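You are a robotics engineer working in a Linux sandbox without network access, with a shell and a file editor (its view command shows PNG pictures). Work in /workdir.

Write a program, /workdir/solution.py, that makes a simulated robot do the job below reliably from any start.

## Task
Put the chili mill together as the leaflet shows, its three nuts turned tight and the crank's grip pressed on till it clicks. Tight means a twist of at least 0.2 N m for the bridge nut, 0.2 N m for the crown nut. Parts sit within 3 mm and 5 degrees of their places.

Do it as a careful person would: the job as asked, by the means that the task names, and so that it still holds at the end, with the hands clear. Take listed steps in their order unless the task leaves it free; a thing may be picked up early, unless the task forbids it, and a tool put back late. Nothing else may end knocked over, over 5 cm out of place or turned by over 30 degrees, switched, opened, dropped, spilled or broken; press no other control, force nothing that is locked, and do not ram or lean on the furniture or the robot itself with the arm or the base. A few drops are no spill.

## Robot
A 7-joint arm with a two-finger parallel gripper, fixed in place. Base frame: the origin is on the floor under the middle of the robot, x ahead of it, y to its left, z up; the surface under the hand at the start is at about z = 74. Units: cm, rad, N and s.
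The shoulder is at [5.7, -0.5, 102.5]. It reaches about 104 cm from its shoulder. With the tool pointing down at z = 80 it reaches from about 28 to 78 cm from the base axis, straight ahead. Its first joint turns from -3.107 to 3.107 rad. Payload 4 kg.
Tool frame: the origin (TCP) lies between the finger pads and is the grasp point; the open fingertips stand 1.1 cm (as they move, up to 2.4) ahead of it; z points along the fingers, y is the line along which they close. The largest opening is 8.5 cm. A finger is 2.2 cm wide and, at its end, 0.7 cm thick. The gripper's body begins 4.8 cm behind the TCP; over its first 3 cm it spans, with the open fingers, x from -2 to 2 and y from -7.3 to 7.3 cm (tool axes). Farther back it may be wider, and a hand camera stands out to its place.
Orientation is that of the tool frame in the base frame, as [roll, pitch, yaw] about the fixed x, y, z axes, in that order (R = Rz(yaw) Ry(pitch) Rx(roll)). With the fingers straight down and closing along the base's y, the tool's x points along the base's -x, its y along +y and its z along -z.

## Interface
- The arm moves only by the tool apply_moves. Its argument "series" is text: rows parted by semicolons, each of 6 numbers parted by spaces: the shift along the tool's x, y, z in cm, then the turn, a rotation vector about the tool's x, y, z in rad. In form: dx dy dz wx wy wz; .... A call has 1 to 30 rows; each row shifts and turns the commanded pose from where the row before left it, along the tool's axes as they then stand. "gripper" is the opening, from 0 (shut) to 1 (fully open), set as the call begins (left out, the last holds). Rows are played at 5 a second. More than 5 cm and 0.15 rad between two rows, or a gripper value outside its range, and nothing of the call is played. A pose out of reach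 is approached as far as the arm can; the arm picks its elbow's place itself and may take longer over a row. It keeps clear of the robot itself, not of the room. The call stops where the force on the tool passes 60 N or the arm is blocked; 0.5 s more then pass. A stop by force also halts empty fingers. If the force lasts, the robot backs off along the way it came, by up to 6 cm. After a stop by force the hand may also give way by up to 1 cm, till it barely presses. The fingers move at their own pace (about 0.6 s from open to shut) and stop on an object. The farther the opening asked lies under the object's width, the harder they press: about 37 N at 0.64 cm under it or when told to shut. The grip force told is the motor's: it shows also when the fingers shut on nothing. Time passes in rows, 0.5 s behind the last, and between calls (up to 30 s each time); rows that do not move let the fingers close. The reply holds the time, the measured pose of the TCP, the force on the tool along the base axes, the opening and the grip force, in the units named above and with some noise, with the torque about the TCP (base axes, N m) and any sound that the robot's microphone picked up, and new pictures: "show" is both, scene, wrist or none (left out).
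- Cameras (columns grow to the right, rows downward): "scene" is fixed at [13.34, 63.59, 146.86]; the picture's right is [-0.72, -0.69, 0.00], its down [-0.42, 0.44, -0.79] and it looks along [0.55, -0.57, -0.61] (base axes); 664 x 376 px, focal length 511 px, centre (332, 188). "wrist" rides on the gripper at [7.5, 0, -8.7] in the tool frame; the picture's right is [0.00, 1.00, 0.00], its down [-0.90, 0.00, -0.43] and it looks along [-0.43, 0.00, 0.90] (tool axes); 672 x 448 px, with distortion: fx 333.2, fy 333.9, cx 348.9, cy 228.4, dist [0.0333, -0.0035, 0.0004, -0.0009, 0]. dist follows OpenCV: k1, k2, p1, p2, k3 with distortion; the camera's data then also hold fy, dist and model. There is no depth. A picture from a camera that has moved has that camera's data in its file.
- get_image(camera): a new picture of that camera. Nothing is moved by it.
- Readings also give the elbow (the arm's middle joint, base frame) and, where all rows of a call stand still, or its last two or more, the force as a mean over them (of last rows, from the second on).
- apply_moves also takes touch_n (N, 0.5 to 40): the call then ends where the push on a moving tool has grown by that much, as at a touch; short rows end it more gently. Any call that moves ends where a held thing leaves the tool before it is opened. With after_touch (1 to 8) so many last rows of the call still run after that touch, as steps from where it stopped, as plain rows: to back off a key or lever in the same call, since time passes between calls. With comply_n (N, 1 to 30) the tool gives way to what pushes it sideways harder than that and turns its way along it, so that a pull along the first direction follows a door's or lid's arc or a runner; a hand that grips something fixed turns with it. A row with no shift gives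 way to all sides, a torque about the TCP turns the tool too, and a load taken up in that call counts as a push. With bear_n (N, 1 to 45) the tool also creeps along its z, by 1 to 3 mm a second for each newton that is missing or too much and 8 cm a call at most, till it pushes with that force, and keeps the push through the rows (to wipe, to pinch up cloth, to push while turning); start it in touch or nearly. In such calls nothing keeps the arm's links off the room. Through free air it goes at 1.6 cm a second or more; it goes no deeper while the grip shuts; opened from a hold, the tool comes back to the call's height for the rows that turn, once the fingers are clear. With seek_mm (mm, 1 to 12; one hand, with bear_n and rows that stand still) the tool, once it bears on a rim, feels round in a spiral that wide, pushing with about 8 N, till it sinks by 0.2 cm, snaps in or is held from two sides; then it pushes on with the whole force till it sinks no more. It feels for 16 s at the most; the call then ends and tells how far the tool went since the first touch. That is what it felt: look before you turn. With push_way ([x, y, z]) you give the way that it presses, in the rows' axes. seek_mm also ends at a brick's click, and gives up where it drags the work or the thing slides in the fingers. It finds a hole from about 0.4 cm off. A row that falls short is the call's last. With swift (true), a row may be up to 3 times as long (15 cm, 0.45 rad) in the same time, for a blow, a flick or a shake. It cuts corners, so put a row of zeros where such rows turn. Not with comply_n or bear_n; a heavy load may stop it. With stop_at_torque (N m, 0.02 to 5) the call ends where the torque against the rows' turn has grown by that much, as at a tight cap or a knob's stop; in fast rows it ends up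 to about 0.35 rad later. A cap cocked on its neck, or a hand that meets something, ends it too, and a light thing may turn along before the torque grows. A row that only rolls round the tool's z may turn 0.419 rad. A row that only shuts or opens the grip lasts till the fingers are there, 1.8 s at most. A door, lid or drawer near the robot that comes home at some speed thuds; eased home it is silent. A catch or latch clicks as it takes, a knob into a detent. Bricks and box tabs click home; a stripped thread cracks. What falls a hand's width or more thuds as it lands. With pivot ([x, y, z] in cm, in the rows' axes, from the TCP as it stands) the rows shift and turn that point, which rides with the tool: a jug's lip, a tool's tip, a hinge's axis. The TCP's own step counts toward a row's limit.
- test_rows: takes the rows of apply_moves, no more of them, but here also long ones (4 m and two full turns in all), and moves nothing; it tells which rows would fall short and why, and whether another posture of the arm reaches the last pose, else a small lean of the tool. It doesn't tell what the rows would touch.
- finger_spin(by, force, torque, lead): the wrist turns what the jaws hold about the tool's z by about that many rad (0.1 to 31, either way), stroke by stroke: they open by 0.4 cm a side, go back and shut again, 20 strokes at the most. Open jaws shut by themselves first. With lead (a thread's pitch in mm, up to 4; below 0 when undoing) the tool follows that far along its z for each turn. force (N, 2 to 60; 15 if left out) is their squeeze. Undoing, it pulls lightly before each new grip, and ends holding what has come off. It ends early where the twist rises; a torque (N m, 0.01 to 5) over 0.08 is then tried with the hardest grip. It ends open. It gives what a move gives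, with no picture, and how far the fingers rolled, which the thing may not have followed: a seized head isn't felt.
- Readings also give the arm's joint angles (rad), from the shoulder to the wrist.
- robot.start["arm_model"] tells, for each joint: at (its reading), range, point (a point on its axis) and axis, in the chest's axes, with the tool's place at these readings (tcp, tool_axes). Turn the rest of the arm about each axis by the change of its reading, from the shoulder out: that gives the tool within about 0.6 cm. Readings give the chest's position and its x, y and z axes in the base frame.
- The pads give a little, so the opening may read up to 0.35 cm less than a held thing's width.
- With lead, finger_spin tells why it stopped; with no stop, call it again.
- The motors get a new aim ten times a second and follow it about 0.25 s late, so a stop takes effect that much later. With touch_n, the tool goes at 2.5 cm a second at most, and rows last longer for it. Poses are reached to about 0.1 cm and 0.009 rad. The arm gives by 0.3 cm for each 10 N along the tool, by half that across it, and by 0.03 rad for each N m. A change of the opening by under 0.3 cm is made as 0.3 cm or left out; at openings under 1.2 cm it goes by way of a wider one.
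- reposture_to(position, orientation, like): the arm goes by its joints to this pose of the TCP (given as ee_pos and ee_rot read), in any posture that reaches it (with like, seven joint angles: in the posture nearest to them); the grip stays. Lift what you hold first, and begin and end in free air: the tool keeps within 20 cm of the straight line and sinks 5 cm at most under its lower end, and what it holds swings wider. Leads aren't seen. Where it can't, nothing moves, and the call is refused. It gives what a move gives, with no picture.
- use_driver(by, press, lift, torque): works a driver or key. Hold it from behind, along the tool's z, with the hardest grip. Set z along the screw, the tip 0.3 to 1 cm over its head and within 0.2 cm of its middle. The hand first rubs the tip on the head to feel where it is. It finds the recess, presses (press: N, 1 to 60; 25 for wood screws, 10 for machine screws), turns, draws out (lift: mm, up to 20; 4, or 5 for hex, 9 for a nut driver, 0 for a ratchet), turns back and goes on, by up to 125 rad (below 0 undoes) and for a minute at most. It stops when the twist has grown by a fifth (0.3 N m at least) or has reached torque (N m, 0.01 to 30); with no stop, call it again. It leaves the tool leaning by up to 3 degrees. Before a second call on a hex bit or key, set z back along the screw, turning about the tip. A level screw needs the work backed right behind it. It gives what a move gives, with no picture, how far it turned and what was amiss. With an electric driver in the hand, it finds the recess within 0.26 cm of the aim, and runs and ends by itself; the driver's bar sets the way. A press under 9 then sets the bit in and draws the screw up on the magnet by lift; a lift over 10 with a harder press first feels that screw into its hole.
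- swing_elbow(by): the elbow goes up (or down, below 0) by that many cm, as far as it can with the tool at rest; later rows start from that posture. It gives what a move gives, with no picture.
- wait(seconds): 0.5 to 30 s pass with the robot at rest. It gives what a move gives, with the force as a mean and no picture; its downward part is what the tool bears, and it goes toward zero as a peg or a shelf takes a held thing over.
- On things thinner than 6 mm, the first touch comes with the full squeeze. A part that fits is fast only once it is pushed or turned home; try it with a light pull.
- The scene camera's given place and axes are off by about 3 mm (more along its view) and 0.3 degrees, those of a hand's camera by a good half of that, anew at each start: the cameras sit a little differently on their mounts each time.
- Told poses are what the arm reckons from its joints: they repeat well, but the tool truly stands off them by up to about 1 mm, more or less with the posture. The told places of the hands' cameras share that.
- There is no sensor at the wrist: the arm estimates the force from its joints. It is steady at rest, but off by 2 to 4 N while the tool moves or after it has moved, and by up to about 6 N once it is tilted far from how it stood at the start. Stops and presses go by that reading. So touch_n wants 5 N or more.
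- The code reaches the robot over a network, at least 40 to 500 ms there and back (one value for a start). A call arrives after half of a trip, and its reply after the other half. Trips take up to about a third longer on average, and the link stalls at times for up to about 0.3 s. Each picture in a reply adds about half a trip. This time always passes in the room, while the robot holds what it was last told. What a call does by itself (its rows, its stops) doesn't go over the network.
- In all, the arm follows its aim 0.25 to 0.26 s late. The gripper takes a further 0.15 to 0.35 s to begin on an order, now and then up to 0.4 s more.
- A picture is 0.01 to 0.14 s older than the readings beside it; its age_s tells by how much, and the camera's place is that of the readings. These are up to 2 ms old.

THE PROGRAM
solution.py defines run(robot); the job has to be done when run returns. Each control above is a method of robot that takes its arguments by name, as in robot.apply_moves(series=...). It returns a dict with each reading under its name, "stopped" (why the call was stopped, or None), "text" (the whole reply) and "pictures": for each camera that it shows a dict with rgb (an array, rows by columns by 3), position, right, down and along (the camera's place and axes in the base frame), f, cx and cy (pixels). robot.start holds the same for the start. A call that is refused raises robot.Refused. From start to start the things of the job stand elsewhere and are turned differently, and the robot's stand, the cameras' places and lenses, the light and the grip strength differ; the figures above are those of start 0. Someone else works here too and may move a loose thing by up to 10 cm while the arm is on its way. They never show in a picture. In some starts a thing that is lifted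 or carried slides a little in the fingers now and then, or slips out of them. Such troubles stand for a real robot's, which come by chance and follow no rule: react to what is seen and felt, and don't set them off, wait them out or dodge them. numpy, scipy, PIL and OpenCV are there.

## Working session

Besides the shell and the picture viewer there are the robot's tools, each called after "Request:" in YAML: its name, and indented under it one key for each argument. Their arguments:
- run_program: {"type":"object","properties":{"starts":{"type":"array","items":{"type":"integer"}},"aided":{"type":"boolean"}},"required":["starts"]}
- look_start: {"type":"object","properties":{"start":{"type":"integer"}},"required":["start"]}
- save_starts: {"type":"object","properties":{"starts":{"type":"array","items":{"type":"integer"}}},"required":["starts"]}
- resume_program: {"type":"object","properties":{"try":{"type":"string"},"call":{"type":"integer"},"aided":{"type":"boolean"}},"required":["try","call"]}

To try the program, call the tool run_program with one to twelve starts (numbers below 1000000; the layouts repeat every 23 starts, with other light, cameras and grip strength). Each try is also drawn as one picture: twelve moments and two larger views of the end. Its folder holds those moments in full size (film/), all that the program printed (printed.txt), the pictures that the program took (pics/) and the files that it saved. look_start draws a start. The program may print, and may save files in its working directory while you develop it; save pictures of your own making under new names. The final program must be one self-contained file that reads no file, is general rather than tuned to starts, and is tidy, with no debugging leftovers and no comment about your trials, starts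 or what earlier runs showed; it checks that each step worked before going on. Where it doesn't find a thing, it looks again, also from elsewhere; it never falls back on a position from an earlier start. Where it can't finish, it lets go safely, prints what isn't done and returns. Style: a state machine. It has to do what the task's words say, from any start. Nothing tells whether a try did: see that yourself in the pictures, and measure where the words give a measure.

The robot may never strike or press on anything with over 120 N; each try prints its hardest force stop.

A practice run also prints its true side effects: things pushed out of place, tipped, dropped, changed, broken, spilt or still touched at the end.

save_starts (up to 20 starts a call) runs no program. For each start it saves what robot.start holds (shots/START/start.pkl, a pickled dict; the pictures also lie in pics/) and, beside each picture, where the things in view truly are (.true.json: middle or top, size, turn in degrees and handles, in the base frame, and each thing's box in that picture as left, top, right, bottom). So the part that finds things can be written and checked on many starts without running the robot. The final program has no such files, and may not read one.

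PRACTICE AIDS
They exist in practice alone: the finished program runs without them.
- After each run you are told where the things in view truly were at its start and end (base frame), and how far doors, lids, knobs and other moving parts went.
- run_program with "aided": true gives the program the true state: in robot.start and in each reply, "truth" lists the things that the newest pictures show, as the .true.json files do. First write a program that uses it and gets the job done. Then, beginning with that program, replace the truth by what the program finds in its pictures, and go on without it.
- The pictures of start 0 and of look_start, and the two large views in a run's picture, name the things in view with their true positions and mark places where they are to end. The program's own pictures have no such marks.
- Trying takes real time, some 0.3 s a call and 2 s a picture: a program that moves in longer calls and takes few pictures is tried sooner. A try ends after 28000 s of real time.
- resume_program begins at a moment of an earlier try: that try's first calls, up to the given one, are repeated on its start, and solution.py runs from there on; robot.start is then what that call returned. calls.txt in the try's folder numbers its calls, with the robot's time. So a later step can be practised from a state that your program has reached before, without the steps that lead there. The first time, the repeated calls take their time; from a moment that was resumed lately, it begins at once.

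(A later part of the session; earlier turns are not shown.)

```bash
cd /workdir; cat src/a_geom.py src/b_models.py src/c_hand.py
```

```text
import base64
import copy
import functools
import itertools
import zlib

import cv2
import numpy as np
from scipy.spatial import ConvexHull
from scipy.spatial.transform import Rotation

UP = np.array([0.0, 0.0, 1.0])
HAND_DOWN = np.diag([1.0, -1.0, -1.0])


# ---------------------------------------------------------------- poses

def unit(v):
    v = np.asarray(v, float)
    return v / (np.linalg.norm(v, axis=-1, keepdims=True) + 1e-12)


def norm(v):
    return float(np.linalg.norm(v))


def wrap(angle):
    return (angle + np.pi) % (2 * np.pi) - np.pi


def turn(vector):
    return cv2.Rodrigues(np.asarray(vector, float))[0]


def turn_vector(rotation):
    return Rotation.from_matrix(rotation).as_rotvec()


def about_z(angle):
    return turn([0, 0, angle])


def swing(a, b):
    """The shortest rotation that takes direction a to direction b."""
    axis = np.cross(a, b)
    if norm(axis) < 1e-9:
        return np.eye(3) if np.dot(a, b) > 0 else turn(np.pi * unit(np.cross(a, [0.6, 0.8, 0.01])))
    return turn(unit(axis) * np.arctan2(norm(axis), np.dot(a, b)))


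def angle_between(a, b):
    return float(np.arctan2(norm(np.cross(a, b)), np.dot(a, b)))


class Pose:
    """A rigid placement: pose @ other chains placements, pose(points) carries points."""

    def __init__(self, t=(0, 0, 0), R=None):
        self.t = np.array(t, float)
        self.R = np.eye(3) if R is None else np.array(R, float)

    def __call__(self, points):
        return np.asarray(points, float) @ self.R.T + self.t

    def __matmul__(self, other):
        return Pose(self(other.t), self.R @ other.R)

    def local(self, points):
        return (np.asarray(points, float) - self.t) @ self.R

    def inverse(self):
        return Pose(-self.t @ self.R, self.R.T)

    def shifted(self, shift):
        return Pose(self.t + shift, self.R)

    def nudged(self, step):
        return Pose(self.t + step[:3], turn(step[3:]) @ self.R)

    def step_from(self, other):
        return np.r_[self.t - other.t, turn_vector(self.R @ other.R.T)]

    @property
    def axis(self):
        return self.R[:, 2]

    @property
    def yaw(self):
        return float(np.arctan2(self.R[1, 0], self.R[0, 0]))


# ---------------------------------------------------------------- solids

def circle(count):
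    angles = (np.arange(count) + 0.5) * 2 * np.pi / count
    return np.c_[np.cos(angles), np.sin(angles), np.zeros(count)]


class Box:
    def __init__(self, x, y, z, label=None, at=None):
        self.low, self.high = np.sort([x, y, z]).T.astype(float)
        self.middle, self.half = (self.low + self.high) / 2, (self.high - self.low) / 2
        self.at, self.label = at or Pose(), label
        self.corners = self.at(list(itertools.product(x, y, z)))
        points, tangents, faces = [], [], []
        for k in range(3):
            count = int(np.clip(self.half[k] / 0.15, 2, 30))
            i, j = np.eye(3)[(k + 1) % 3], np.eye(3)[(k + 2) % 3]
            for a, b, s in itertools.product((-1, 1), (-1, 1), (np.arange(count) + 0.5) * 2 / count - 1):
                points.append(self.middle + self.half * (a * i + b * j + 0.94 * s * np.eye(3)[k]))
                tangents.append(np.eye(3)[k])
                faces.append((a * i, b * j))
        self.points, self.tangents, self.faces = self.at(points), tangents @ self.at.R.T, faces @ self.at.R.T

    def distance(self, points):
        q = np.abs(self.at.local(points) - self.middle) - self.half
        outside = np.maximum(q, 0)
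        deepest = np.maximum(np.maximum(q[..., 0], q[..., 1]), q[..., 2])
        return np.sqrt(np.einsum('...k,...k', outside, outside)) + np.minimum(deepest, 0)

    def edges(self, eye):
        facing = np.einsum('nfk,nk->nf', self.faces, eye - self.points) > 0
        return self.points, self.tangents, facing.any(1)

    def surface(self, step):
        axes = [np.linspace(a, b, int(np.ceil((b - a) / step)) + 1) for a, b in zip(self.low, self.high)]
        grid = self.at(np.stack(np.meshgrid(*axes), -1).reshape(-1, 3))
        return grid[self.distance(grid) > -1e-6]


class Turned:
    """A solid of revolution; its outline (radius, height) runs counter-clockwise."""
    CELL = 0.02

    def __init__(self, outline, at=None, label=None):
        self.outline = np.array(outline, float)
        self.at, self.label = at or Pose(), label
        self.ends = np.roll(self.outline, -1, 0)
        along = unit(self.ends - self.outline)
        self.normals = np.c_[along[:, 1], -along[:, 0]]
        self.corners = self.at(np.concatenate([circle(32) * r + UP * z for r, z in self.outline if r > 0]))
        points, tangents, faces, sharp = [], [], [], []
        for i, (r, z) in enumerate(self.outline):
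            if r > 0:
                ring = circle(int(np.clip(r * 30, 16, 72)))
                pair = self.normals[[i - 1, i]]
                points.append(ring * r + UP * z)
                tangents.append(np.cross(UP, ring))
                faces.append(np.stack([ring * a + UP * b for a, b in pair], 1))
                sharp.append(np.full(len(ring), pair[0] @ pair[1] < 0.5))
        self.points, self.tangents, self.faces, self.sharp = map(np.concatenate, (points, tangents, faces, sharp))
        lengths = np.linalg.norm(self.ends - self.outline, axis=1)
        counts = np.where((np.abs(self.normals[:, 0]) > 0.3) & (self.outline[:, 0] + self.ends[:, 0] > 0),
                          np.clip(np.round(lengths / 0.2), 1, 16), 0).astype(int)
        self.side = np.repeat(np.arange(len(counts)), counts)
        share = np.concatenate([(np.arange(n) + 0.5) / max(n, 1) for n in counts])[:, None]
        self.side_points = self.outline[self.side] * (1 - share) + self.ends[self.side] * share
        self.field = None

    def _build_field(self):
        self.origin = np.array([0.0, self.outline[:, 1].min() - 1])
        shape = np.ceil((self.outline.max(0) + 1 - self.origin) / self.CELL).astype(int)
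        grid = np.stack(np.meshgrid(*map(np.arange, shape), indexing='ij'), -1) * self.CELL + self.origin
        nearest, inside = np.full(shape, np.inf), np.zeros(shape, bool)
        for a, b in zip(self.outline, self.ends):
            if a[0] > 0 or b[0] > 0:
                share = np.clip((grid - a) @ (b - a) / ((b - a) @ (b - a)), 0, 1)
                nearest = np.minimum(nearest, np.linalg.norm(grid - a - share[..., None] * (b - a), axis=-1))
            if a[1] != b[1]:
                level = (grid[..., 1] - a[1]) / (b[1] - a[1])
                spans = (a[1] > grid[..., 1]) != (b[1] > grid[..., 1])
                inside ^= spans & (grid[..., 0] < a[0] + level * (b[0] - a[0]))
        self.field = np.where(inside, -nearest, nearest)

    def distance(self, points):
        if self.field is None:
            self._build_field()
        p = self.at.local(points)
        r, z = np.hypot(p[..., 0], p[..., 1]) / self.CELL, (p[..., 2] - self.origin[1]) / self.CELL
        i, j = np.minimum(r, self.field.shape[0] - 1), np.clip(z, 0, self.field.shape[1] - 1)
        return self.field[(i + 0.5).astype(int), (j + 0.5).astype(int)] + np.hypot(r - i, z - j) * self.CELL

    def edges(self, eye):
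        eye = self.at.local(eye)
        facing = np.einsum('nfk,nk->nf', self.faces, eye - self.points) > 0
        shown = np.where(self.sharp, facing.any(1), facing[:, 0] != facing[:, 1])
        points, tangents, valid = [self.points], [self.tangents], [shown]
        (r, z), (nr, nz) = self.side_points.T, self.normals[self.side].T
        cosine = (nr * r + nz * (z - eye[2])) / (nr * np.hypot(eye[0], eye[1]) + 1e-9)
        for sign in (-1, 1):
            angle = np.arctan2(eye[1], eye[0]) + sign * np.arccos(np.clip(cosine, -1, 1))
            c, s = np.cos(angle), np.sin(angle)
            points.append(np.c_[r * c, r * s, z])
            tangents.append(np.c_[-nz * c, -nz * s, nr])
            valid.append((np.abs(cosine) < 1) & (nr > 0))
        return self.at(np.concatenate(points)), np.concatenate(tangents) @ self.at.R.T, np.concatenate(valid)

    def surface(self, step):
        rings = []
        for a, b in zip(self.outline, self.ends):
            if a[0] > 0 or b[0] > 0:
                for r, z in np.linspace(a, b, int(np.ceil(norm(b - a) / step)), endpoint=False):
                    rings.append(circle(max(1, int(np.ceil(2 * np.pi * r / step)))) * r + UP * z)
        return self.at(np.concatenate(rings))


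def rod(radius, low, high, x=0.0, y=0.0, label=None):
    return Turned([(0, low), (radius, low), (radius, high), (0, high)], Pose((x, y, 0)), label)


def tube(inner, outer, low, high, label=None):
    return Turned([(inner, low), (outer, low), (outer, high), (inner, high)], label=label)


class Shape:
    """A union of solids. Bores (x, y, z, radius, facing up or down) are holes that only show as rims."""
    SIGHT = np.r_[0.12, 0.25, 0.4, 0.6, 0.85, np.arange(1.2, 16, 0.45)]

    def __init__(self, solids, bores=()):
        self.solids, self.bores = solids, bores
        corners = np.concatenate([s.corners for s in solids])
        self.corners = corners[ConvexHull(corners).vertices]
        self.middle = (self.corners.min(0) + self.corners.max(0)) / 2
        self.half = self.corners.max(0) - self.middle
        self.reach = float(np.linalg.norm(self.corners - self.middle, axis=1).max())
        self._surfaces = {}

    def seams(self):
        """For each solid, the edge points that merge into a neighbour of the same material."""
        seams = []
        for solid in self.solids:
            points = solid.edges(UP)[0][:len(solid.points)]
            merged = np.zeros(len(points), bool)
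            for other in self.solids:
                if other is not solid and other.label == solid.label:
                    merged |= other.distance(points) < 0.015
            seams.append(merged)
        return seams

    def distance(self, points):
        return np.min([s.distance(points) for s in self.solids], axis=0)

    def rough_field(self):
        """A coarse grid of distances round the shape: its corner, its cell and the values."""
        cell = max(0.2, self.reach / 40)
        low = self.middle - self.half - 3.2
        grid = np.stack(np.meshgrid(*[np.arange(0, 2 * h + 6.4 + cell, cell) for h in self.half], indexing='ij'), -1)
        return low, cell, self.distance(grid + low)

    def least_distance(self, points, cap):
        """The least distance from the points to the shape, or cap if that is less."""
        low, cell, field = self.rough_field
        index = ((points - low) / cell + 0.5).astype(int).T
        inside = np.flatnonzero(((index > 0) & (index < np.array(field.shape)[:, None])).all(0))
        rough = field[tuple(index[:, inside])]
        near = inside[rough < min(cap, rough.min(initial=cap) + cell) + cell]
        return min(cap, self.distance(points[near]).min()) if len(near) else cap

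    def surface(self, step=0.4):
        if step not in self._surfaces:
            points = np.concatenate([s.surface(step) for s in self.solids])
            self._surfaces[step] = points[self.distance(points) > -0.05]
        return self._surfaces[step]

    def all_edges(self, eye):
        found = []
        for solid, seams in zip(self.solids, self.seams):
            points, tangents, shown = solid.edges(eye)
            shown[:len(seams)] &= ~seams
            found.append((points, tangents, shown))
        ring = circle(20)
        for x, y, z, radius, up in self.bores:
            found.append((ring * radius + (x, y, z), np.cross(UP, ring), np.full(20, (eye[2] - z) * up > 0)))
        return map(np.concatenate, zip(*found))

    def hides(self, points, eye):
        """Which of the points (in this shape's frame) it hides from the eye."""
        rays = unit(eye - points)
        offset = self.middle - points
        nearest = np.einsum('nk,nk->n', offset, rays)
        near = np.einsum('nk,nk->n', offset, offset) - nearest ** 2 < self.reach ** 2
        start = np.maximum(nearest[near] - self.reach, 0)
        steps = start[:, None] + self.SIGHT[self.SIGHT < 2 * self.reach + 0.5]
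        hidden = np.zeros(len(points), bool)
        hidden[near] = (self.distance(points[near, None] + steps[..., None] * rays[near, None]) < -0.025).any(1)
        return hidden


class Body:
    """A shape at a place."""

    def __init__(self, shape, pose):
        self.shape, self.pose = shape, pose
        self.middle = pose(shape.middle)
        heights = shape.corners @ pose.R[2] + pose.t[2]
        self.lowest, self.highest = float(heights.min()), float(heights.max())

    def hides(self, points, eye):
        return self.shape.hides(self.pose.local(points), self.pose.local(eye))


# ---------------------------------------------------------------- what things look like (cm)

LABELS = ('other', 'board', 'leaflet', 'plate', 'wood', 'seat', 'rods', 'till', 'knob', 'cone', 'ring', 'sleeve',
          'hopper', 'bridge', 'nut', 'washer', 'collar', 'crank', 'crown', 'grip', 'bore')

POST_X, POST_TOP, STUD_TOP, SPINDLE_TOP = 5.7, 13.4, 15.7, 18.3
APRON_TOP, CASE_TOP, CASE_FRONT, SEAT_TOP = 1.6, 6.6, -5.15, 7.3
CRANK_THROW, CRANK_ANGLE, PIN_FOOT, PIN_TOP = 8.0, np.radians(40), 1.6, 3.6
BOARD_THICKNESS = 1.2

BOARD = Shape(
    [Box((-30, 30), (-16, 16), (0, BOARD_THICKNESS), 'board'), rod(0.65, BOARD_THICKNESS, 2.0, 26, -4.5, 'board'),
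     Box((21.6, 22.4), (2.7, 5.3), (BOARD_THICKNESS, 2.3), 'board')]
    + [Box((x - 0.3, x + 0.3), (9.9, 13.1), (BOARD_THICKNESS, 2.2), 'board') for x in (17, 24)]
    + [rod(0.27, BOARD_THICKNESS, 2.2, x, y, 'board') for x, y in ((15, 4), (-21.5, -8.5))])

LEAFLET = Shape([Box((-21, 21), (-0.15, 0.15), (0, length), 'leaflet', Pose((0, foot, 0), turn([lean, 0, 0])))
                 for foot, length, lean in ((-9.55, 29.7, -0.468), (9.55, 27.1, 0.213))])

CASE = Shape(
    [Box((-7.74, 7.74), (-11.44, 6.44), (0.35, APRON_TOP), 'plate'),
     Box((-6.9, 6.9), (-5.28, 5.28), (5.05, CASE_TOP), 'wood'),
     Box((-6.8, -2.9), (CASE_FRONT, 5.15), (APRON_TOP, 5.05), 'wood'),
     Box((2.9, 6.8), (CASE_FRONT, 5.15), (APRON_TOP, 5.05), 'wood'),
     Box((-2.9, 2.9), (4.2, 5.15), (APRON_TOP, 5.05), 'wood'),
     tube(2.8, 3.29, CASE_TOP, SEAT_TOP, 'seat'),
     rod(0.4, CASE_TOP, SPINDLE_TOP, label='rods')]
    + [rod(0.65, CASE_TOP, POST_TOP, x, label='rods') for x in (-POST_X, POST_X)]
    + [rod(0.28, POST_TOP, STUD_TOP, x, label='rods') for x in (-POST_X, POST_X)])

SHAPES = {
    'board': BOARD, 'leaflet': LEAFLET, 'case': CASE,
    'till': Shape([Box((-2.72, -2.39), (-4.5, 4.5), (0, 3.1)), Box((2.39, 2.72), (-4.5, 4.5), (0, 3.1)),
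                   Box((-2.72, 2.72), (-4.5, -4.17), (0, 3.1)), Box((-2.72, 2.72), (4.17, 4.5), (0, 3.1)),
                   Box((-2.39, 2.39), (-4.17, 4.17), (0, 0.38)),
                   Turned([(0, 0), (0.37, 0), (0.37, 0.8), (0.66, 0.8), (0.89, 1.05), (0.89, 1.9), (0.66, 2.13),
                           (0, 2.13)], Pose((0, -4.5, 1.72), turn([np.pi / 2, 0, 0])), 'knob')]),
    'cone': Shape([Turned([(0.47, 0), (1.6, 0), (1.6, 0.3), (0.95, 2.0), (0.95, 3.2), (0.47, 3.2)])]),
    'ring': Shape([tube(1.72, 2.6, 0, 2.0)]),
    'sleeve': Shape([tube(0.45, 0.79, 0, 3.5)]),
    'hopper': Shape([Turned([(2.78, 0), (3.02, 0), (3.02, 1.6), (4.7, 4.52), (4.7, 5.8), (4.47, 5.8), (4.47, 4.6),
                             (2.78, 1.7)])]),
    'bridge': Shape([Box((-7, 7), (-1.1, 1.1), (0, 0.8))],
                    [(x, 0, z, r, up) for x, r in ((0, 0.45), (-POST_X, 0.36), (POST_X, 0.36))
                     for z, up in ((0.8, 1), (0, -1))]),
    'nut': Shape([Turned([(0.33, 0), (0.75, 0), (0.75, 0.4), (1.33, 0.4), (1.33, 1.5), (0.33, 1.5)])]),
    'washer': Shape([tube(0.47, 1.09, 0, 0.5)]),
    'collar': Shape([tube(0.48, 1.87, 0, 1.0)]),
    'crank': Shape([tube(0.45, 1.06, 0, PIN_FOOT), Box((0.8, 9.0), (-0.68, 0.68), (1.03, PIN_FOOT)),
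                    rod(0.33, PIN_FOOT, PIN_TOP, CRANK_THROW)]),
    'crown': Shape([Turned([(0.42, 0), (1.05, 0), (1.29, 0.27), (1.29, 1.5), (1.08, 1.88), (0.7, 2.2), (0, 2.2),
                            (0, 1.5), (0.42, 1.5)])]),
    'grip': Shape([Turned([(0.42, 0), (1.22, 0), (1.39, 0.25), (1.39, 3.4), (1.17, 3.83), (0.92, 3.97), (0, 3.97),
                           (0, 2.0), (0.42, 2.0)])]),
}
CASE_BLOCK = Shape(CASE.solids[:6])
ROUND = ('cone', 'ring', 'sleeve', 'hopper', 'nut', 'washer', 'collar', 'crown', 'grip')
EITHER_WAY_UP = ('ring', 'sleeve', 'washer', 'collar', 'bridge')
BLIND_BORE = ('crown', 'grip')
PARTS = ('till', 'cone', 'ring', 'sleeve', 'hopper', 'bridge', 'first nut', 'second nut', 'washer', 'collar', 'crank',
         'crown', 'grip')


def kind_of(name):
    return name.split()[-1]


def labels_of(kind):
    return {'till': ('till', 'knob'), 'case': ('plate', 'wood', 'seat')}.get(kind, (kind,))


# ---------------------------------------------------------------- the hand, in the tool frame

FULL_OPENING = 8.5
CAMERA_MOUNT = Pose((7.5, 0, -8.765), np.c_[(0, 1, 0), (-0.9023, 0, -0.4311), (-0.4311, 0, 0.9023)])
HAND_BODY = Shape([Box((-2, 2), (-3.8, 3.8), (-9, -6.3)), rod(3.9, -20, -8.3), rod(4.8, -34, -20),
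                   Box((6.0, 10.2), (-1.5, 1.5), (-12.2, -7.9)), Box((3, 8.2), (-4.9, 4.9), (-19.5, -12.6)),
                   Box((-5.6, -3.5), (-2.5, 2.5), (-12.5, -7.6))])
PAD_LINES = (((1.1, 4.919, -2.4), (1.1, 4.919, 0.2), 14), ((1.1, 4.398, -2.4), (1.1, 4.398, 0.2), 14),
             ((-1.1, 4.262, -2.4), (-1.1, 4.262, 0.2), 14), ((-0.4, 4.29, 1.1), (0.4, 4.29, 1.1), 5),
             ((1.1, 4.55, -2.709), (1.1, 4.9, -2.709), 4), ((0.9, 4.35, 0.976), (0.9, 4.8, 0.976), 4),
             ((-1.1, 4.33, -2.692), (-1.1, 4.45, -2.692), 2))


def tip_reach(opening):
    """How far the fingertips stand ahead of the tool point; they swing forward as they close."""
    return 5.7 * np.sqrt(1 - (opening / 11.4 - 0.093) ** 2) - 3.27


def link(a, b, half_width, half_thickness):
    (ya, za), (yb, zb) = a, b
    at = Pose((0, ya, za), turn([np.arctan2(ya - yb, zb - za), 0, 0]))
    return Box((-half_width, half_width), (-half_thickness, half_thickness),
               (-half_thickness, np.hypot(yb - ya, zb - za) + half_thickness), at=at)


@functools.lru_cache(None)
def _fingers(opening):
    h, tip = opening / 2, tip_reach(opening)
    drive = 0.8 * (1 - opening / FULL_OPENING) - 0.12
    knuckle = np.array([3.06 + 3.17 * np.cos(drive), -8.35 + 3.17 * np.sin(drive)])
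    pads, links = [], []
    for side in (-1, 1):
        flip = np.array([side, 1])
        pads += [Box((-1.1, 1.1), (side * h, side * (h + 0.72)), (tip - 3.75, tip)),
                 Box((-0.8, 0.8), (side * (h + 0.72), side * (h + 1.4)), (tip - 4.0, tip - 0.75))]
        links += [Box((-1.35, 1.35), (side * (h + 0.3), side * (h + 2.6)), (tip - 5.6, tip - 4.1)),
                  link(flip * (1.32, -7.75), flip * (h + 0.83, tip - 4.55), 1.95, 0.62),
                  link(flip * knuckle, flip * (h + 2.57, tip - 5.1), 1.4, 0.55),
                  link(flip * (3.06, -8.35), flip * knuckle, 1.0, 0.6)]
    return Shape(pads), Shape(links)


def fingers(opening):
    """The pads and the links that carry them."""
    return _fingers(round(float(np.clip(opening, 0, FULL_OPENING)), 1))


@functools.lru_cache(None)
def hand_points(opening):
    """Surface points of the pads and of the rest of the hand."""
    pads, links = fingers(opening)
    return pads.surface(0.4), np.r_[links.surface(0.9), HAND_BODY.surface(1.3)]
```

```bash
cd /workdir; cat src/d_camera.py src/e_fit.py src/f_arm.py
```

```text
# ---------------------------------------------------------------- pictures

WIDTHS = (12, 16, 28, 28, 36, 36, 36, 36, 36, 36, 36, 28, 16, 20, len(LABELS))


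@functools.lru_cache(None)
def network():
    """The weights and biases of the small U-Net that labels pixels."""
    data = zlib.decompress(base64.b85decode(''.join(WEIGHTS.split())))
    layers, at = [], 0
    for taps, inputs, outputs in zip([9] * 13 + [1], WIDTHS, WIDTHS[1:]):
        scale, bias = np.frombuffer(data, '<f4', 2 * outputs, at).reshape(2, outputs)
        steps = np.frombuffer(data, np.int8, taps * inputs * outputs, at + 8 * outputs)
        layers.append((steps.reshape(taps, inputs, outputs) * scale, bias))
        at += 8 * outputs + steps.size
    return layers


def label_pixels(rgb):
    """For each pixel, at half size, the chance of each label."""
    layers = iter(network())

    def convolve(x):
        weights, bias = next(layers)
        padded = np.pad(x, ((1, 1), (1, 1), (0, 0)))
        taps = (padded[k // 3:k // 3 + x.shape[0], k % 3:k % 3 + x.shape[1]] @ weights[k] for k in range(9))
        return np.maximum(sum(taps, bias), 0)

    def blocks(x):
        return x.reshape(x.shape[0] // 2, 2, x.shape[1] // 2, 2, -1).swapaxes(1, 2)

    rows, columns = rgb.shape[:2]
    x = np.log((rgb + 12.0) / (rgb.mean() + 12)) @ (4 * np.eye(3) - 0.85)
    x = blocks(np.pad(x.astype(np.float32), ((0, -rows % 32), (0, -columns % 32), (0, 0))))
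    levels = [convolve(x.reshape(*x.shape[:2], 12))]
    for _ in range(4):
        levels.append(convolve(convolve(blocks(levels[-1]).mean((2, 3)))))
    x = levels.pop()
    while levels:
        x = convolve(x.repeat(2, 0).repeat(2, 1) + levels.pop())
    weights, bias = next(layers)
    scores = x[:rows // 2, :columns // 2] @ weights[0] + bias
    scores = np.exp(np.maximum(scores - scores.max(-1, keepdims=True), -12))
    return (scores * (255.4 / scores.sum(-1, keepdims=True))).astype(np.uint8)


def label_numbers(names):
    return [LABELS.index(name) for name in names]


class Patch:
    """A connected stretch of a picture: the rays of its outline, and where something may cut that outline."""

    def __init__(self, view, outline, area, cut):
        self.area, self.cut = area, cut
        self.rays = view.rays(outline)
        self.pixel = (outline.min(0) + outline.max(0)) / 2
        self.ray = view.rays(self.pixel)[0]


class View:
    """A picture with its camera. A wrist picture also knows where the hand and its fingers were."""

    def __init__(self, picture, opening=None, correction=None):
        self.rgb = np.ascontiguousarray(picture['rgb'], np.uint8)
        self.size = np.array(self.rgb.shape[1::-1])
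        self.focal = np.array([picture['f'], picture.get('fy', picture['f'])], float)
        self.centre = np.array([picture['cx'], picture['cy']], float)
        self.lens = np.array(picture.get('dist', np.zeros(5)), float)
        axes = np.c_[picture['right'], picture['down'], picture['along']]
        self.told = Pose(picture['position'], Rotation.from_matrix(axes).as_matrix())
        self.camera = self.told @ (correction or Pose())
        self.opening = opening
        self.tool = None if opening is None else self.told @ CAMERA_MOUNT.inverse()
        self._patches = {}

    @property
    def eye(self):
        return self.camera.t

    def tones(self):
        return cv2.GaussianBlur(np.log(self.rgb.astype(np.float32) + 25), (0, 0), 0.7)

    def chances(self):
        return label_pixels(self.rgb)

    def screened(self):
        """At half size, the pixels at the frame's border or near the fingers."""
        mask = np.pad(np.zeros(self.size[::-1] // 2 - 2, np.uint8), 1, constant_values=1)
        for shape in fingers(self.opening) if self.tool else ():
            for solid in shape.solids:
                corners = (self.project(self.tool(solid.corners)) / 2).astype(np.int32)
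                cv2.fillConvexPoly(mask, cv2.convexHull(corners), 1)
        return mask

    def project(self, points):
        p = self.camera.local(points)
        depth = np.maximum(p[..., 2], 0.5)
        x, y = np.clip(p[..., 0] / depth, -2, 2), np.clip(p[..., 1] / depth, -2, 2)
        k1, k2, p1, p2 = self.lens[:4]
        r2 = x * x + y * y
        gain = 1 + k1 * r2 + k2 * r2 * r2
        return np.stack([x * gain + 2 * p1 * x * y + p2 * (r2 + 2 * x * x),
                         y * gain + 2 * p2 * x * y + p1 * (r2 + 2 * y * y)], -1) * self.focal + self.centre

    def rays(self, pixels):
        matrix = np.array([[self.focal[0], 0, self.centre[0]], [0, self.focal[1], self.centre[1]], [0, 0, 1]])
        flat = cv2.undistortPoints(np.asarray(pixels, float).reshape(-1, 1, 2), matrix, self.lens)[:, 0]
        return unit(np.c_[flat, np.ones(len(flat))] @ self.camera.R.T)

    def on_level(self, ray, height):
        return self.eye + ray * (height - self.eye[2]) / min(ray[2], -0.05)

    def frames(self, points, margin=5):
        pixels = self.project(points)
        ahead = self.camera.local(points)[..., 2] > 3
        return ahead & (pixels > margin).all(-1) & (pixels < self.size - 1 - margin).all(-1)

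    def shows(self, points, blockers=()):
        """Which points are in the frame and behind neither the fingers nor one of the blockers."""
        shown = self.frames(points)
        own = [Body(shape, self.tool) for shape in fingers(self.opening)] if self.tool else []
        for body in own + list(blockers):
            if shown.any():
                shown[shown] = ~body.hides(points[shown], self.eye)
        return shown

    def chance(self, points, labels):
        """The chance that each point's pixel shows one of the labels."""
        rows, columns = self.chances.shape[:2]
        u, v = np.moveaxis((self.project(points) / 2 + 0.25).astype(int), -1, 0)
        return self.chances[np.clip(v, 0, rows - 1), np.clip(u, 0, columns - 1)][..., label_numbers(labels)].sum(-1) / 255

    def patches(self, labels):
        """The patches that show any of the labels."""
        if labels not in self._patches:
            own, bore = self.chances[..., label_numbers(labels)].sum(-1, dtype=np.uint8), self.chances[..., -1]
            harmless = self.chances[..., label_numbers(('other', 'board', 'bore'))].sum(-1, dtype=np.uint8)
            foreign = cv2.erode((own + harmless < 110).astype(np.uint8), np.ones((2, 2)))
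            cut = cv2.dilate(foreign | self.screened, np.ones((5, 5)))
            mask = cv2.resize(own + bore * (cv2.dilate(own, np.ones((5, 5))) > 128), None, fx=2, fy=2) > 127
            outlines = cv2.findContours(mask.astype(np.uint8), cv2.RETR_EXTERNAL, cv2.CHAIN_APPROX_NONE)[0]
            self._patches[labels] = [Patch(self, o[:, 0], cv2.contourArea(o), cut[o[:, 0, 1] // 2, o[:, 0, 0] // 2] > 0)
                                     for o in outlines if cv2.contourArea(o) > 20]
        return self._patches[labels]

    def nearest_edges(self, pixels, normals, reach):
        """Searches along each normal: the offset of the best edge in pixels and how far to trust it."""
        steps = np.arange(-reach - 1, reach + 1.01, 0.5)
        line = pixels[:, None] + normals[:, None] * steps[:, None]
        sideways = 1.2 * normals[:, None, ::-1] * (1, -1)
        profile = sum(cv2.remap(self.tones, (line + k * sideways).astype(np.float32), None, cv2.INTER_LINEAR,
                                borderMode=cv2.BORDER_REPLICATE) for k in (-1, 0, 1)) / 3
        slope = np.linalg.norm(profile[:, 2:] - profile[:, :-2], axis=2)
        before, at, after, steps = slope[:, :-2], slope[:, 1:-1], slope[:, 2:], steps[2:-2]
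        merit = np.where((at >= before) & (at > after), at * np.exp(-0.5 * (steps / (0.6 * reach)) ** 2), 0)
        best = np.arange(len(merit)), merit.argmax(1)
        bend = np.minimum(before[best] - 2 * at[best] + after[best], -1e-6)
        trust = np.clip((at[best] - 0.035) / 0.12, 0, 1) * (merit[best] > 0)
        return steps[best[1]] + np.clip(0.25 * (before[best] - after[best]) / bend, -0.5, 0.5), trust


def viewpoint(target, distance, azimuth, elevation, roll=0.0, row=0.0):
    """The tool pose whose camera sees the target from that side.

    With roll 0 the fingers lie on the upper side of the line of sight; row lifts the target in the picture (rad).
    """
    level = np.array([np.cos(azimuth), np.sin(azimuth), 0])
    along = -level * np.cos(elevation) - UP * np.sin(elevation)
    right = np.cross(level, UP)
    axes = np.c_[right, np.cross(along, right), along] @ about_z(roll) @ turn([-row, 0, 0])
    return Pose(target - along * distance, axes) @ CAMERA_MOUNT.inverse()


# ---------------------------------------------------------------- fitting shapes to the edges in pictures

def seen_edges(view, body, blockers=()):
    """The edge points of a body that the view shows, and their tangents."""
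    eye = body.pose.local(view.eye)
    points, tangents, shown = body.shape.all_edges(eye)
    shown &= view.frames(body.pose(points))
    shown[shown] = ~body.shape.hides(points[shown], eye)
    shown[shown] = view.shows(body.pose(points[shown]), blockers)
    return body.pose(points[shown]), tangents[shown] @ body.pose.R.T


def edge_normals(view, points, tangents):
    pixels = view.project(points)
    return pixels, unit(view.project(points + 0.01 * tangents) - pixels)[:, ::-1] * (1, -1)


def match_edges(view, points, tangents, pivot, reach):
    """For each edge point: its pixel offset, the trust in it, and how it follows a nudge about the pivot."""
    if not len(points):
        return np.zeros(0), np.zeros(0), np.zeros((0, 6))
    pixels, normals = edge_normals(view, points, tangents)
    slopes = np.stack([((view.project(points + 0.01 * e) - pixels) * normals).sum(1) / 0.01 for e in np.eye(3)], 1)
    return (*view.nearest_edges(pixels, normals, reach), np.c_[slopes, np.cross(points - pivot, slopes)])


def pull_to_edges(edges_at, pose, spread, reaches, axes=None):
    """Moves a pose till the edges that edges_at(pose) lists, as (view, points, tangents), lie on those in the views.

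    spread is how far the pose may be off: three shifts and three turns along the axes (those of the base if None).
    Returns the pose and the share of the edges that the pictures bear out.
    """
    frame = np.kron(np.eye(2), np.eye(3) if axes is None else axes)
    stiffness = frame @ np.diag(1 / np.maximum(spread, 1e-5) ** 2) @ frame.T
    first, share = pose, 0.0
    for reach in reaches:
        matches = [match_edges(*edges, pose.t, reach) for edges in edges_at(pose)]
        offsets, trust, slopes = map(np.concatenate, zip(*matches))
        step, drift = np.zeros(6), pose.step_from(first)
        for width in np.geomspace(0.6, 0.25, 5) * reach:
            weights = 0.5 * trust / (1 + ((offsets - slopes @ step) / width) ** 2) ** 2
            step = np.linalg.solve(slopes.T @ (slopes * weights[:, None]) + stiffness,
                                   slopes.T @ (weights * offsets) - stiffness @ drift)
        pose = pose.nudged(step)
        share = float((trust * np.exp(-((offsets - slopes @ step) / 0.9) ** 2)).sum() / (len(trust) + 5))
    return pose, share


def fit_edges(bodies, views, spread, blockers=(), reaches=(6, 4, 2.5, 2), axes=None):
    """Moves the bodies as one, about the middle of the first, onto the edges in the views. Gives the first's pose."""
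    pivot = Pose(bodies[0].middle)
    riding = [Body(body.shape, pivot.inverse() @ body.pose) for body in bodies]

    def edges_at(pose):
        placed = [Body(body.shape, pose @ body.pose) for body in riding]
        return [(view, *seen_edges(view, body, [b for b in placed if b is not body] + list(blockers)))
                for view in views for body in placed]

    pose, share = pull_to_edges(edges_at, pivot, spread, reaches, axes)
    return pose @ riding[0].pose, share


def camera_correction(views):
    """How the hand camera really sits on its mount, told by the edges of the open finger pads."""
    view = copy.copy(views[0])
    view.tones, view.camera = np.mean([v.tones for v in views], axis=0), CAMERA_MOUNT
    lines = [(np.linspace(a, b, count) * flip, np.tile(unit(np.subtract(b, a)) * flip, (count, 1)))
             for a, b, count in PAD_LINES for flip in ((1, 1, 1), (1, -1, 1))]
    points, tangents = map(np.concatenate, zip(*lines))
    shifts = np.array(list(itertools.product(np.arange(-0.72, 0.73, 0.06), repeat=3)))
    pixels = view.project(points + shifts[:, None]).astype(np.float32)
    normals = edge_normals(view, points, tangents)[1].astype(np.float32)
    steps = np.subtract(*[cv2.remap(view.tones, pixels + side * normals, None, cv2.INTER_LINEAR) for side in (1, -1)])
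    rough = Pose(shifts[np.minimum(np.linalg.norm(steps, axis=2), 0.3).mean(1).argmax()])
    pose, _ = pull_to_edges(lambda p: [(view, p(points), tangents)], rough, [0.2] * 3 + [0.002] * 3, (3, 2, 2))
    return CAMERA_MOUNT.inverse() @ pose.inverse() @ CAMERA_MOUNT


# ---------------------------------------------------------------- fitting shapes to labelled outlines

def miss(view, patch, point):
    return norm(np.cross(patch.ray, point - view.eye))


def patches_at(view, kind, point, slack=0.0):
    """The patches of that kind which may belong to a thing whose middle is at the point."""
    shape = SHAPES[kind]
    near = sorted((p for p in view.patches(labels_of(kind)) if miss(view, p, point) < shape.reach + slack),
                  key=lambda p: miss(view, p, point))
    if kind == 'nut':
        return near[:1]
    return [p for p in near if p.area > 0.12 * max(other.area for other in near)]


def touching_planes(view, patches, point):
    """Planes through the eye that touch the patches: rows of normal, offset, tolerance and whether it may be cut."""
    rays, cut = np.concatenate([p.rays for p in patches]), np.concatenate([p.cut for p in patches])
    middle = unit(rays.mean(0))
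    ways = circle(14) @ swing(UP, middle).T
    extent = rays / (rays @ middle)[:, None] @ ways.T
    normals = unit(ways - extent.max(0)[:, None] * middle)
    tolerance = 0.03 + norm(point - view.eye) / view.focal[0] + (0 if view.tool else 0.4)
    return np.c_[normals, normals @ view.eye, np.full(len(ways), tolerance), cut[extent.argmax(0)]]


def fit_outline(shape, rotations, planes, guess, spread=30.0, axes=None):
    """For each rotation, the pose in which the shape best touches the planes, and its cost.

    guess and spread tell where the shape's middle is thought to be, along the axes.
    """
    normals, offsets, widths, loose = planes[:, :3], planes[:, 3], planes[:, 4], planes[:, 5] > 0
    corners = (shape.corners - shape.middle).astype(np.float32)
    reach = np.concatenate([(corners @ (normals @ some).swapaxes(1, 2).astype(np.float32)).max(1)
                            for some in np.array_split(rotations, len(rotations) // 100 + 1)])
    wanted = offsets - reach - normals @ guess
    axes = np.eye(3) if axes is None else axes
    stiffness = axes @ np.diag(np.ones(3) / np.square(spread)) @ axes.T
    weights = np.where(loose, 0.03, 1.0) / widths ** 2 * np.ones_like(wanted)
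    outer = (normals[:, :, None] * normals[:, None]).reshape(-1, 9)
    for _ in range(7):
        shifts = np.linalg.solve((weights @ outer).reshape(-1, 3, 3) + stiffness, ((weights * wanted) @ normals)[..., None])[..., 0]
        errors = (shifts @ normals.T - wanted) / widths
        share = np.where(loose & (errors > 0), 0.03, 1.0)
        weights = share / (1 + (errors / 1.5) ** 2) / widths ** 2
    costs = (share * np.log1p((errors / 1.5) ** 2)).sum(1) + 0.4 * np.einsum('hi,ij,hj->h', shifts, stiffness, shifts)
    return guess + shifts - rotations @ shape.middle, costs


@functools.lru_cache(None)
def attitudes(kind):
    """The orientations in which a thing of that kind may lie."""
    def leaning(tilts, step):
        return [turn(tilt * way) for tilt in tilts for way in circle(max(1, round(2 * np.pi * np.sin(tilt) / step)))]

    if kind in ROUND:
        return np.array(leaning(np.radians(np.arange(0, 91 if kind in EITHER_WAY_UP else 181, 7.5)), 0.14))
    yaws = [about_z(angle) for angle in np.radians(np.arange(0, 360, 6))]
    if kind in ('case', 'leaflet'):
        return np.array(yaws)
    long_side = np.eye(3)[SHAPES[kind].half.argmax()]
    rolled = [turn(angle * long_side) for angle in np.radians(np.arange(45, 316, 22.5))]
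    return np.array([yaw @ lean for yaw in yaws for lean in leaning(np.radians([0, 8, 16, 24]), 0.19) + rolled])


def likeness(kind, pose, views, blockers=()):
    """How much of the thing the views should show at that pose, in views' worth, and how well their labels agree."""
    body = Body(CASE_BLOCK if kind == 'case' else SHAPES[kind], pose)
    inside = body.shape.surface(0.4 if body.shape.reach < 4 else round(body.shape.reach / 10, 1))
    inside = pose(inside[::len(inside) // 60 + 1] * 0.94 + body.shape.middle * 0.06)
    labels = labels_of(kind) + ('bore',) + ('rods',) * (kind == 'case')
    chances = np.concatenate([view.chance(inside[view.shows(inside, blockers)], labels) for view in views])
    return len(chances) / len(inside), float(chances.sum() / (len(chances) + 2))


def telltale(kind, pose, views):
    """Evidence, from -1 to 1, that the thing is this way round: its one bore, its knob or its wooden top."""
    marks = {'crown': ((0, 0, 0), -UP, 'bore'), 'grip': ((0, 0, 0), -UP, 'bore'),
             'crank': ((0, 0, PIN_FOOT), UP, 'bore'), 'till': ((0, -6.0, 2.2), UP, 'knob'),
             'case': ((0, 4.3, CASE_TOP), UP, 'wood')}
    if kind not in marks:
        return 0.0
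    spot, facing, label = marks[kind]
    points = pose(spot + 0.12 * circle(4))
    weights = np.array([max(0, unit(v.eye - points[0]) @ pose.R @ facing - 0.25) * v.shows(points).all() for v in views])
    votes = np.array([2 * v.chance(points, (label,)).max() - 1 for v in views])
    return float(weights @ votes / (weights.sum() + 0.15))


# ---------------------------------------------------------------- the arm

class Trouble(Exception):
    """A step did not go as planned; the job goes on from a fresh look."""


class Arm:
    """Moves the tool through poses given in the base frame and keeps the latest readings."""

    def __init__(self, robot):
        self.robot = robot
        model, chest = robot.start['arm_model'], np.array(robot.start['chest position'], float)
        joints = np.array(model['point'], float)
        self.shoulder = chest + np.r_[joints[0, :2], joints[1, 2]]
        self.upper, self.fore = norm(joints[3] - joints[1]), norm(joints[5] - joints[3])
        self.wrist = norm(model['tcp'] - joints[5])
        self.correction = Pose()
        self.sounds = []
        self.reply, self.pose, self.opening = None, None, None
        self._take(robot.start)

    def _take(self, reply):
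        self.reply = reply
        self.pose = Pose(reply['ee_pos'], Rotation.from_euler('xyz', reply['ee_rot']).as_matrix())
        self.opening = float(reply['width'])
        self.sounds += [line for line in reply['text'].splitlines() if line.startswith(('sound', 'heard'))]
        return reply

    def call(self, control, **arguments):
        try:
            return self._take(getattr(self.robot, control)(**arguments))
        except self.robot.Refused as refusal:
            raise Trouble(f'{control} was refused: {refusal}') from refusal

    @property
    def force(self):
        return np.array(self.reply.get('mean force', self.reply['ft_force']), float)

    def bearing(self, point):
        return float(np.arctan2(point[1] - self.shoulder[1], point[0] - self.shoulder[0]))

    def lean_and_yaw(self, pose):
        """Splits an orientation into a lean off the plumb line and a yaw counted from the arm's own bearing."""
        lean = swing(-UP, pose.axis)
        x = lean.T @ pose.R[:, 0]
        return turn_vector(lean), wrap(np.arctan2(x[1], x[0]) - self.bearing(pose.t))

    def strain(self, pose):
        """How awkward a pose is with the elbow up: 0 is easy, infinite is out of reach."""
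        span = pose.t - self.wrist * pose.axis - self.shoulder
        length = norm(span)
        if not 26.0 < length < self.upper + self.fore - 0.35 or np.hypot(span[0], span[1]) < 12:
            return np.inf
        side = unit(np.cross(UP, span))
        spread = np.arccos((self.upper ** 2 + length ** 2 - self.fore ** 2) / (2 * self.upper * length))
        forearm = unit(span - self.upper * turn(-spread * side) @ unit(span))
        bend = angle_between(forearm, pose.axis)
        if bend > 1.98:
            return np.inf
        inward = pose.axis @ np.cross(side, forearm)
        skew = np.arctan2(abs(pose.axis @ side), abs(inward) + 0.05)
        twist = angle_between(swing(forearm, pose.axis) @ side, -pose.R[:, 1])
        return (max(0, twist + 0.6 * skew - 2.0) * 2 + 0.3 * skew + max(0, length - 70) * 0.2
                + max(0, 29 - length) * 0.3 + max(0, 0.15 - inward) * (0.5 + skew))

    def between(self, start, goal, step=4.5, turn_step=0.13):
        """Poses from start (left out) to goal, turning the wrist the way its range allows."""
        (lean_a, yaw_a), (lean_b, yaw_b) = self.lean_and_yaw(start), self.lean_and_yaw(goal)
        last_joint = self.reply['joint angles'][6]
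        if abs(yaw_a) > 2.6 and abs(last_joint) > 1.6 and yaw_a * last_joint < 0:
            yaw_a += np.sign(last_joint) * 2 * np.pi
        if abs(wrap(yaw_b - yaw_a)) < 0.5:
            yaw_b = yaw_a + wrap(yaw_b - yaw_a)
        yaw_a, yaw_b = yaw_a + self.bearing(start.t), yaw_b + self.bearing(goal.t)
        turning = norm(lean_b - lean_a) + abs(yaw_b - yaw_a)
        count = int(max(1, np.ceil(norm(goal.t - start.t) / step), np.ceil(turning / turn_step)))
        return [Pose(start.t + s * (goal.t - start.t),
                     turn(lean_a + s * (lean_b - lean_a)) @ about_z(yaw_a + s * (yaw_b - yaw_a)) @ HAND_DOWN)
                for s in np.arange(1, count + 1) / count]

    def play(self, rows, **options):
        series = '; '.join(' '.join(f'{value:.5f}' for value in row) for row in rows)
        return self.call('apply_moves', series=series, **options)

    def follow(self, path, step=4.5, rest=0, opening=None, **options):
        """Goes through the poses. Returns False if the arm was stopped or fell short."""
        poses, last = [self.pose], self.pose
        for goal in path:
            poses += self.between(last, goal, step)
            last = goal
        rows = [np.r_[a.local(b.t), turn_vector(a.R.T @ b.R)] for a, b in zip(poses, poses[1:])]
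        rows += [np.zeros(6)] * rest
        if opening is not None:
            options['gripper'] = float(np.clip(opening / FULL_OPENING, 0, 1))
        for first in range(0, len(rows), 30):
            reply = self.play(rows[first:first + 30], **options)
            if reply['stopped'] or 'out of reach' in reply['text']:
                return False
        return True

    def go(self, *path, **options):
        if not self.follow(path, **options):
            raise Trouble(f"the arm did not get there: {self.reply['stopped'] or 'out of reach'}")

    def set_opening(self, opening):
        self.play([np.zeros(6)] * 3, gripper=float(np.clip(opening / FULL_OPENING, 0, 1)))

    def look(self):
        picture = self.robot.get_image(camera='wrist')['pictures']['wrist']
        view = View(picture, self.opening, self.correction)
        self.pose = view.tool
        return view

    def look_from_above(self):
        return View(self.robot.get_image(camera='scene')['pictures']['scene'])

    def straighten(self, pose):
        """Goes to a pose with the tool about plumb, the elbow up and the wrist unwound."""
        yaw = self.lean_and_yaw(pose)[1]
        self.call('reposture_to', position=pose.t.tolist(),
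                  orientation=Rotation.from_matrix(pose.R).as_euler('xyz').tolist(),
                  like=[self.bearing(pose.t), 0.3, 0.0, 1.4, 0.0, 1.4, float(yaw)])
```

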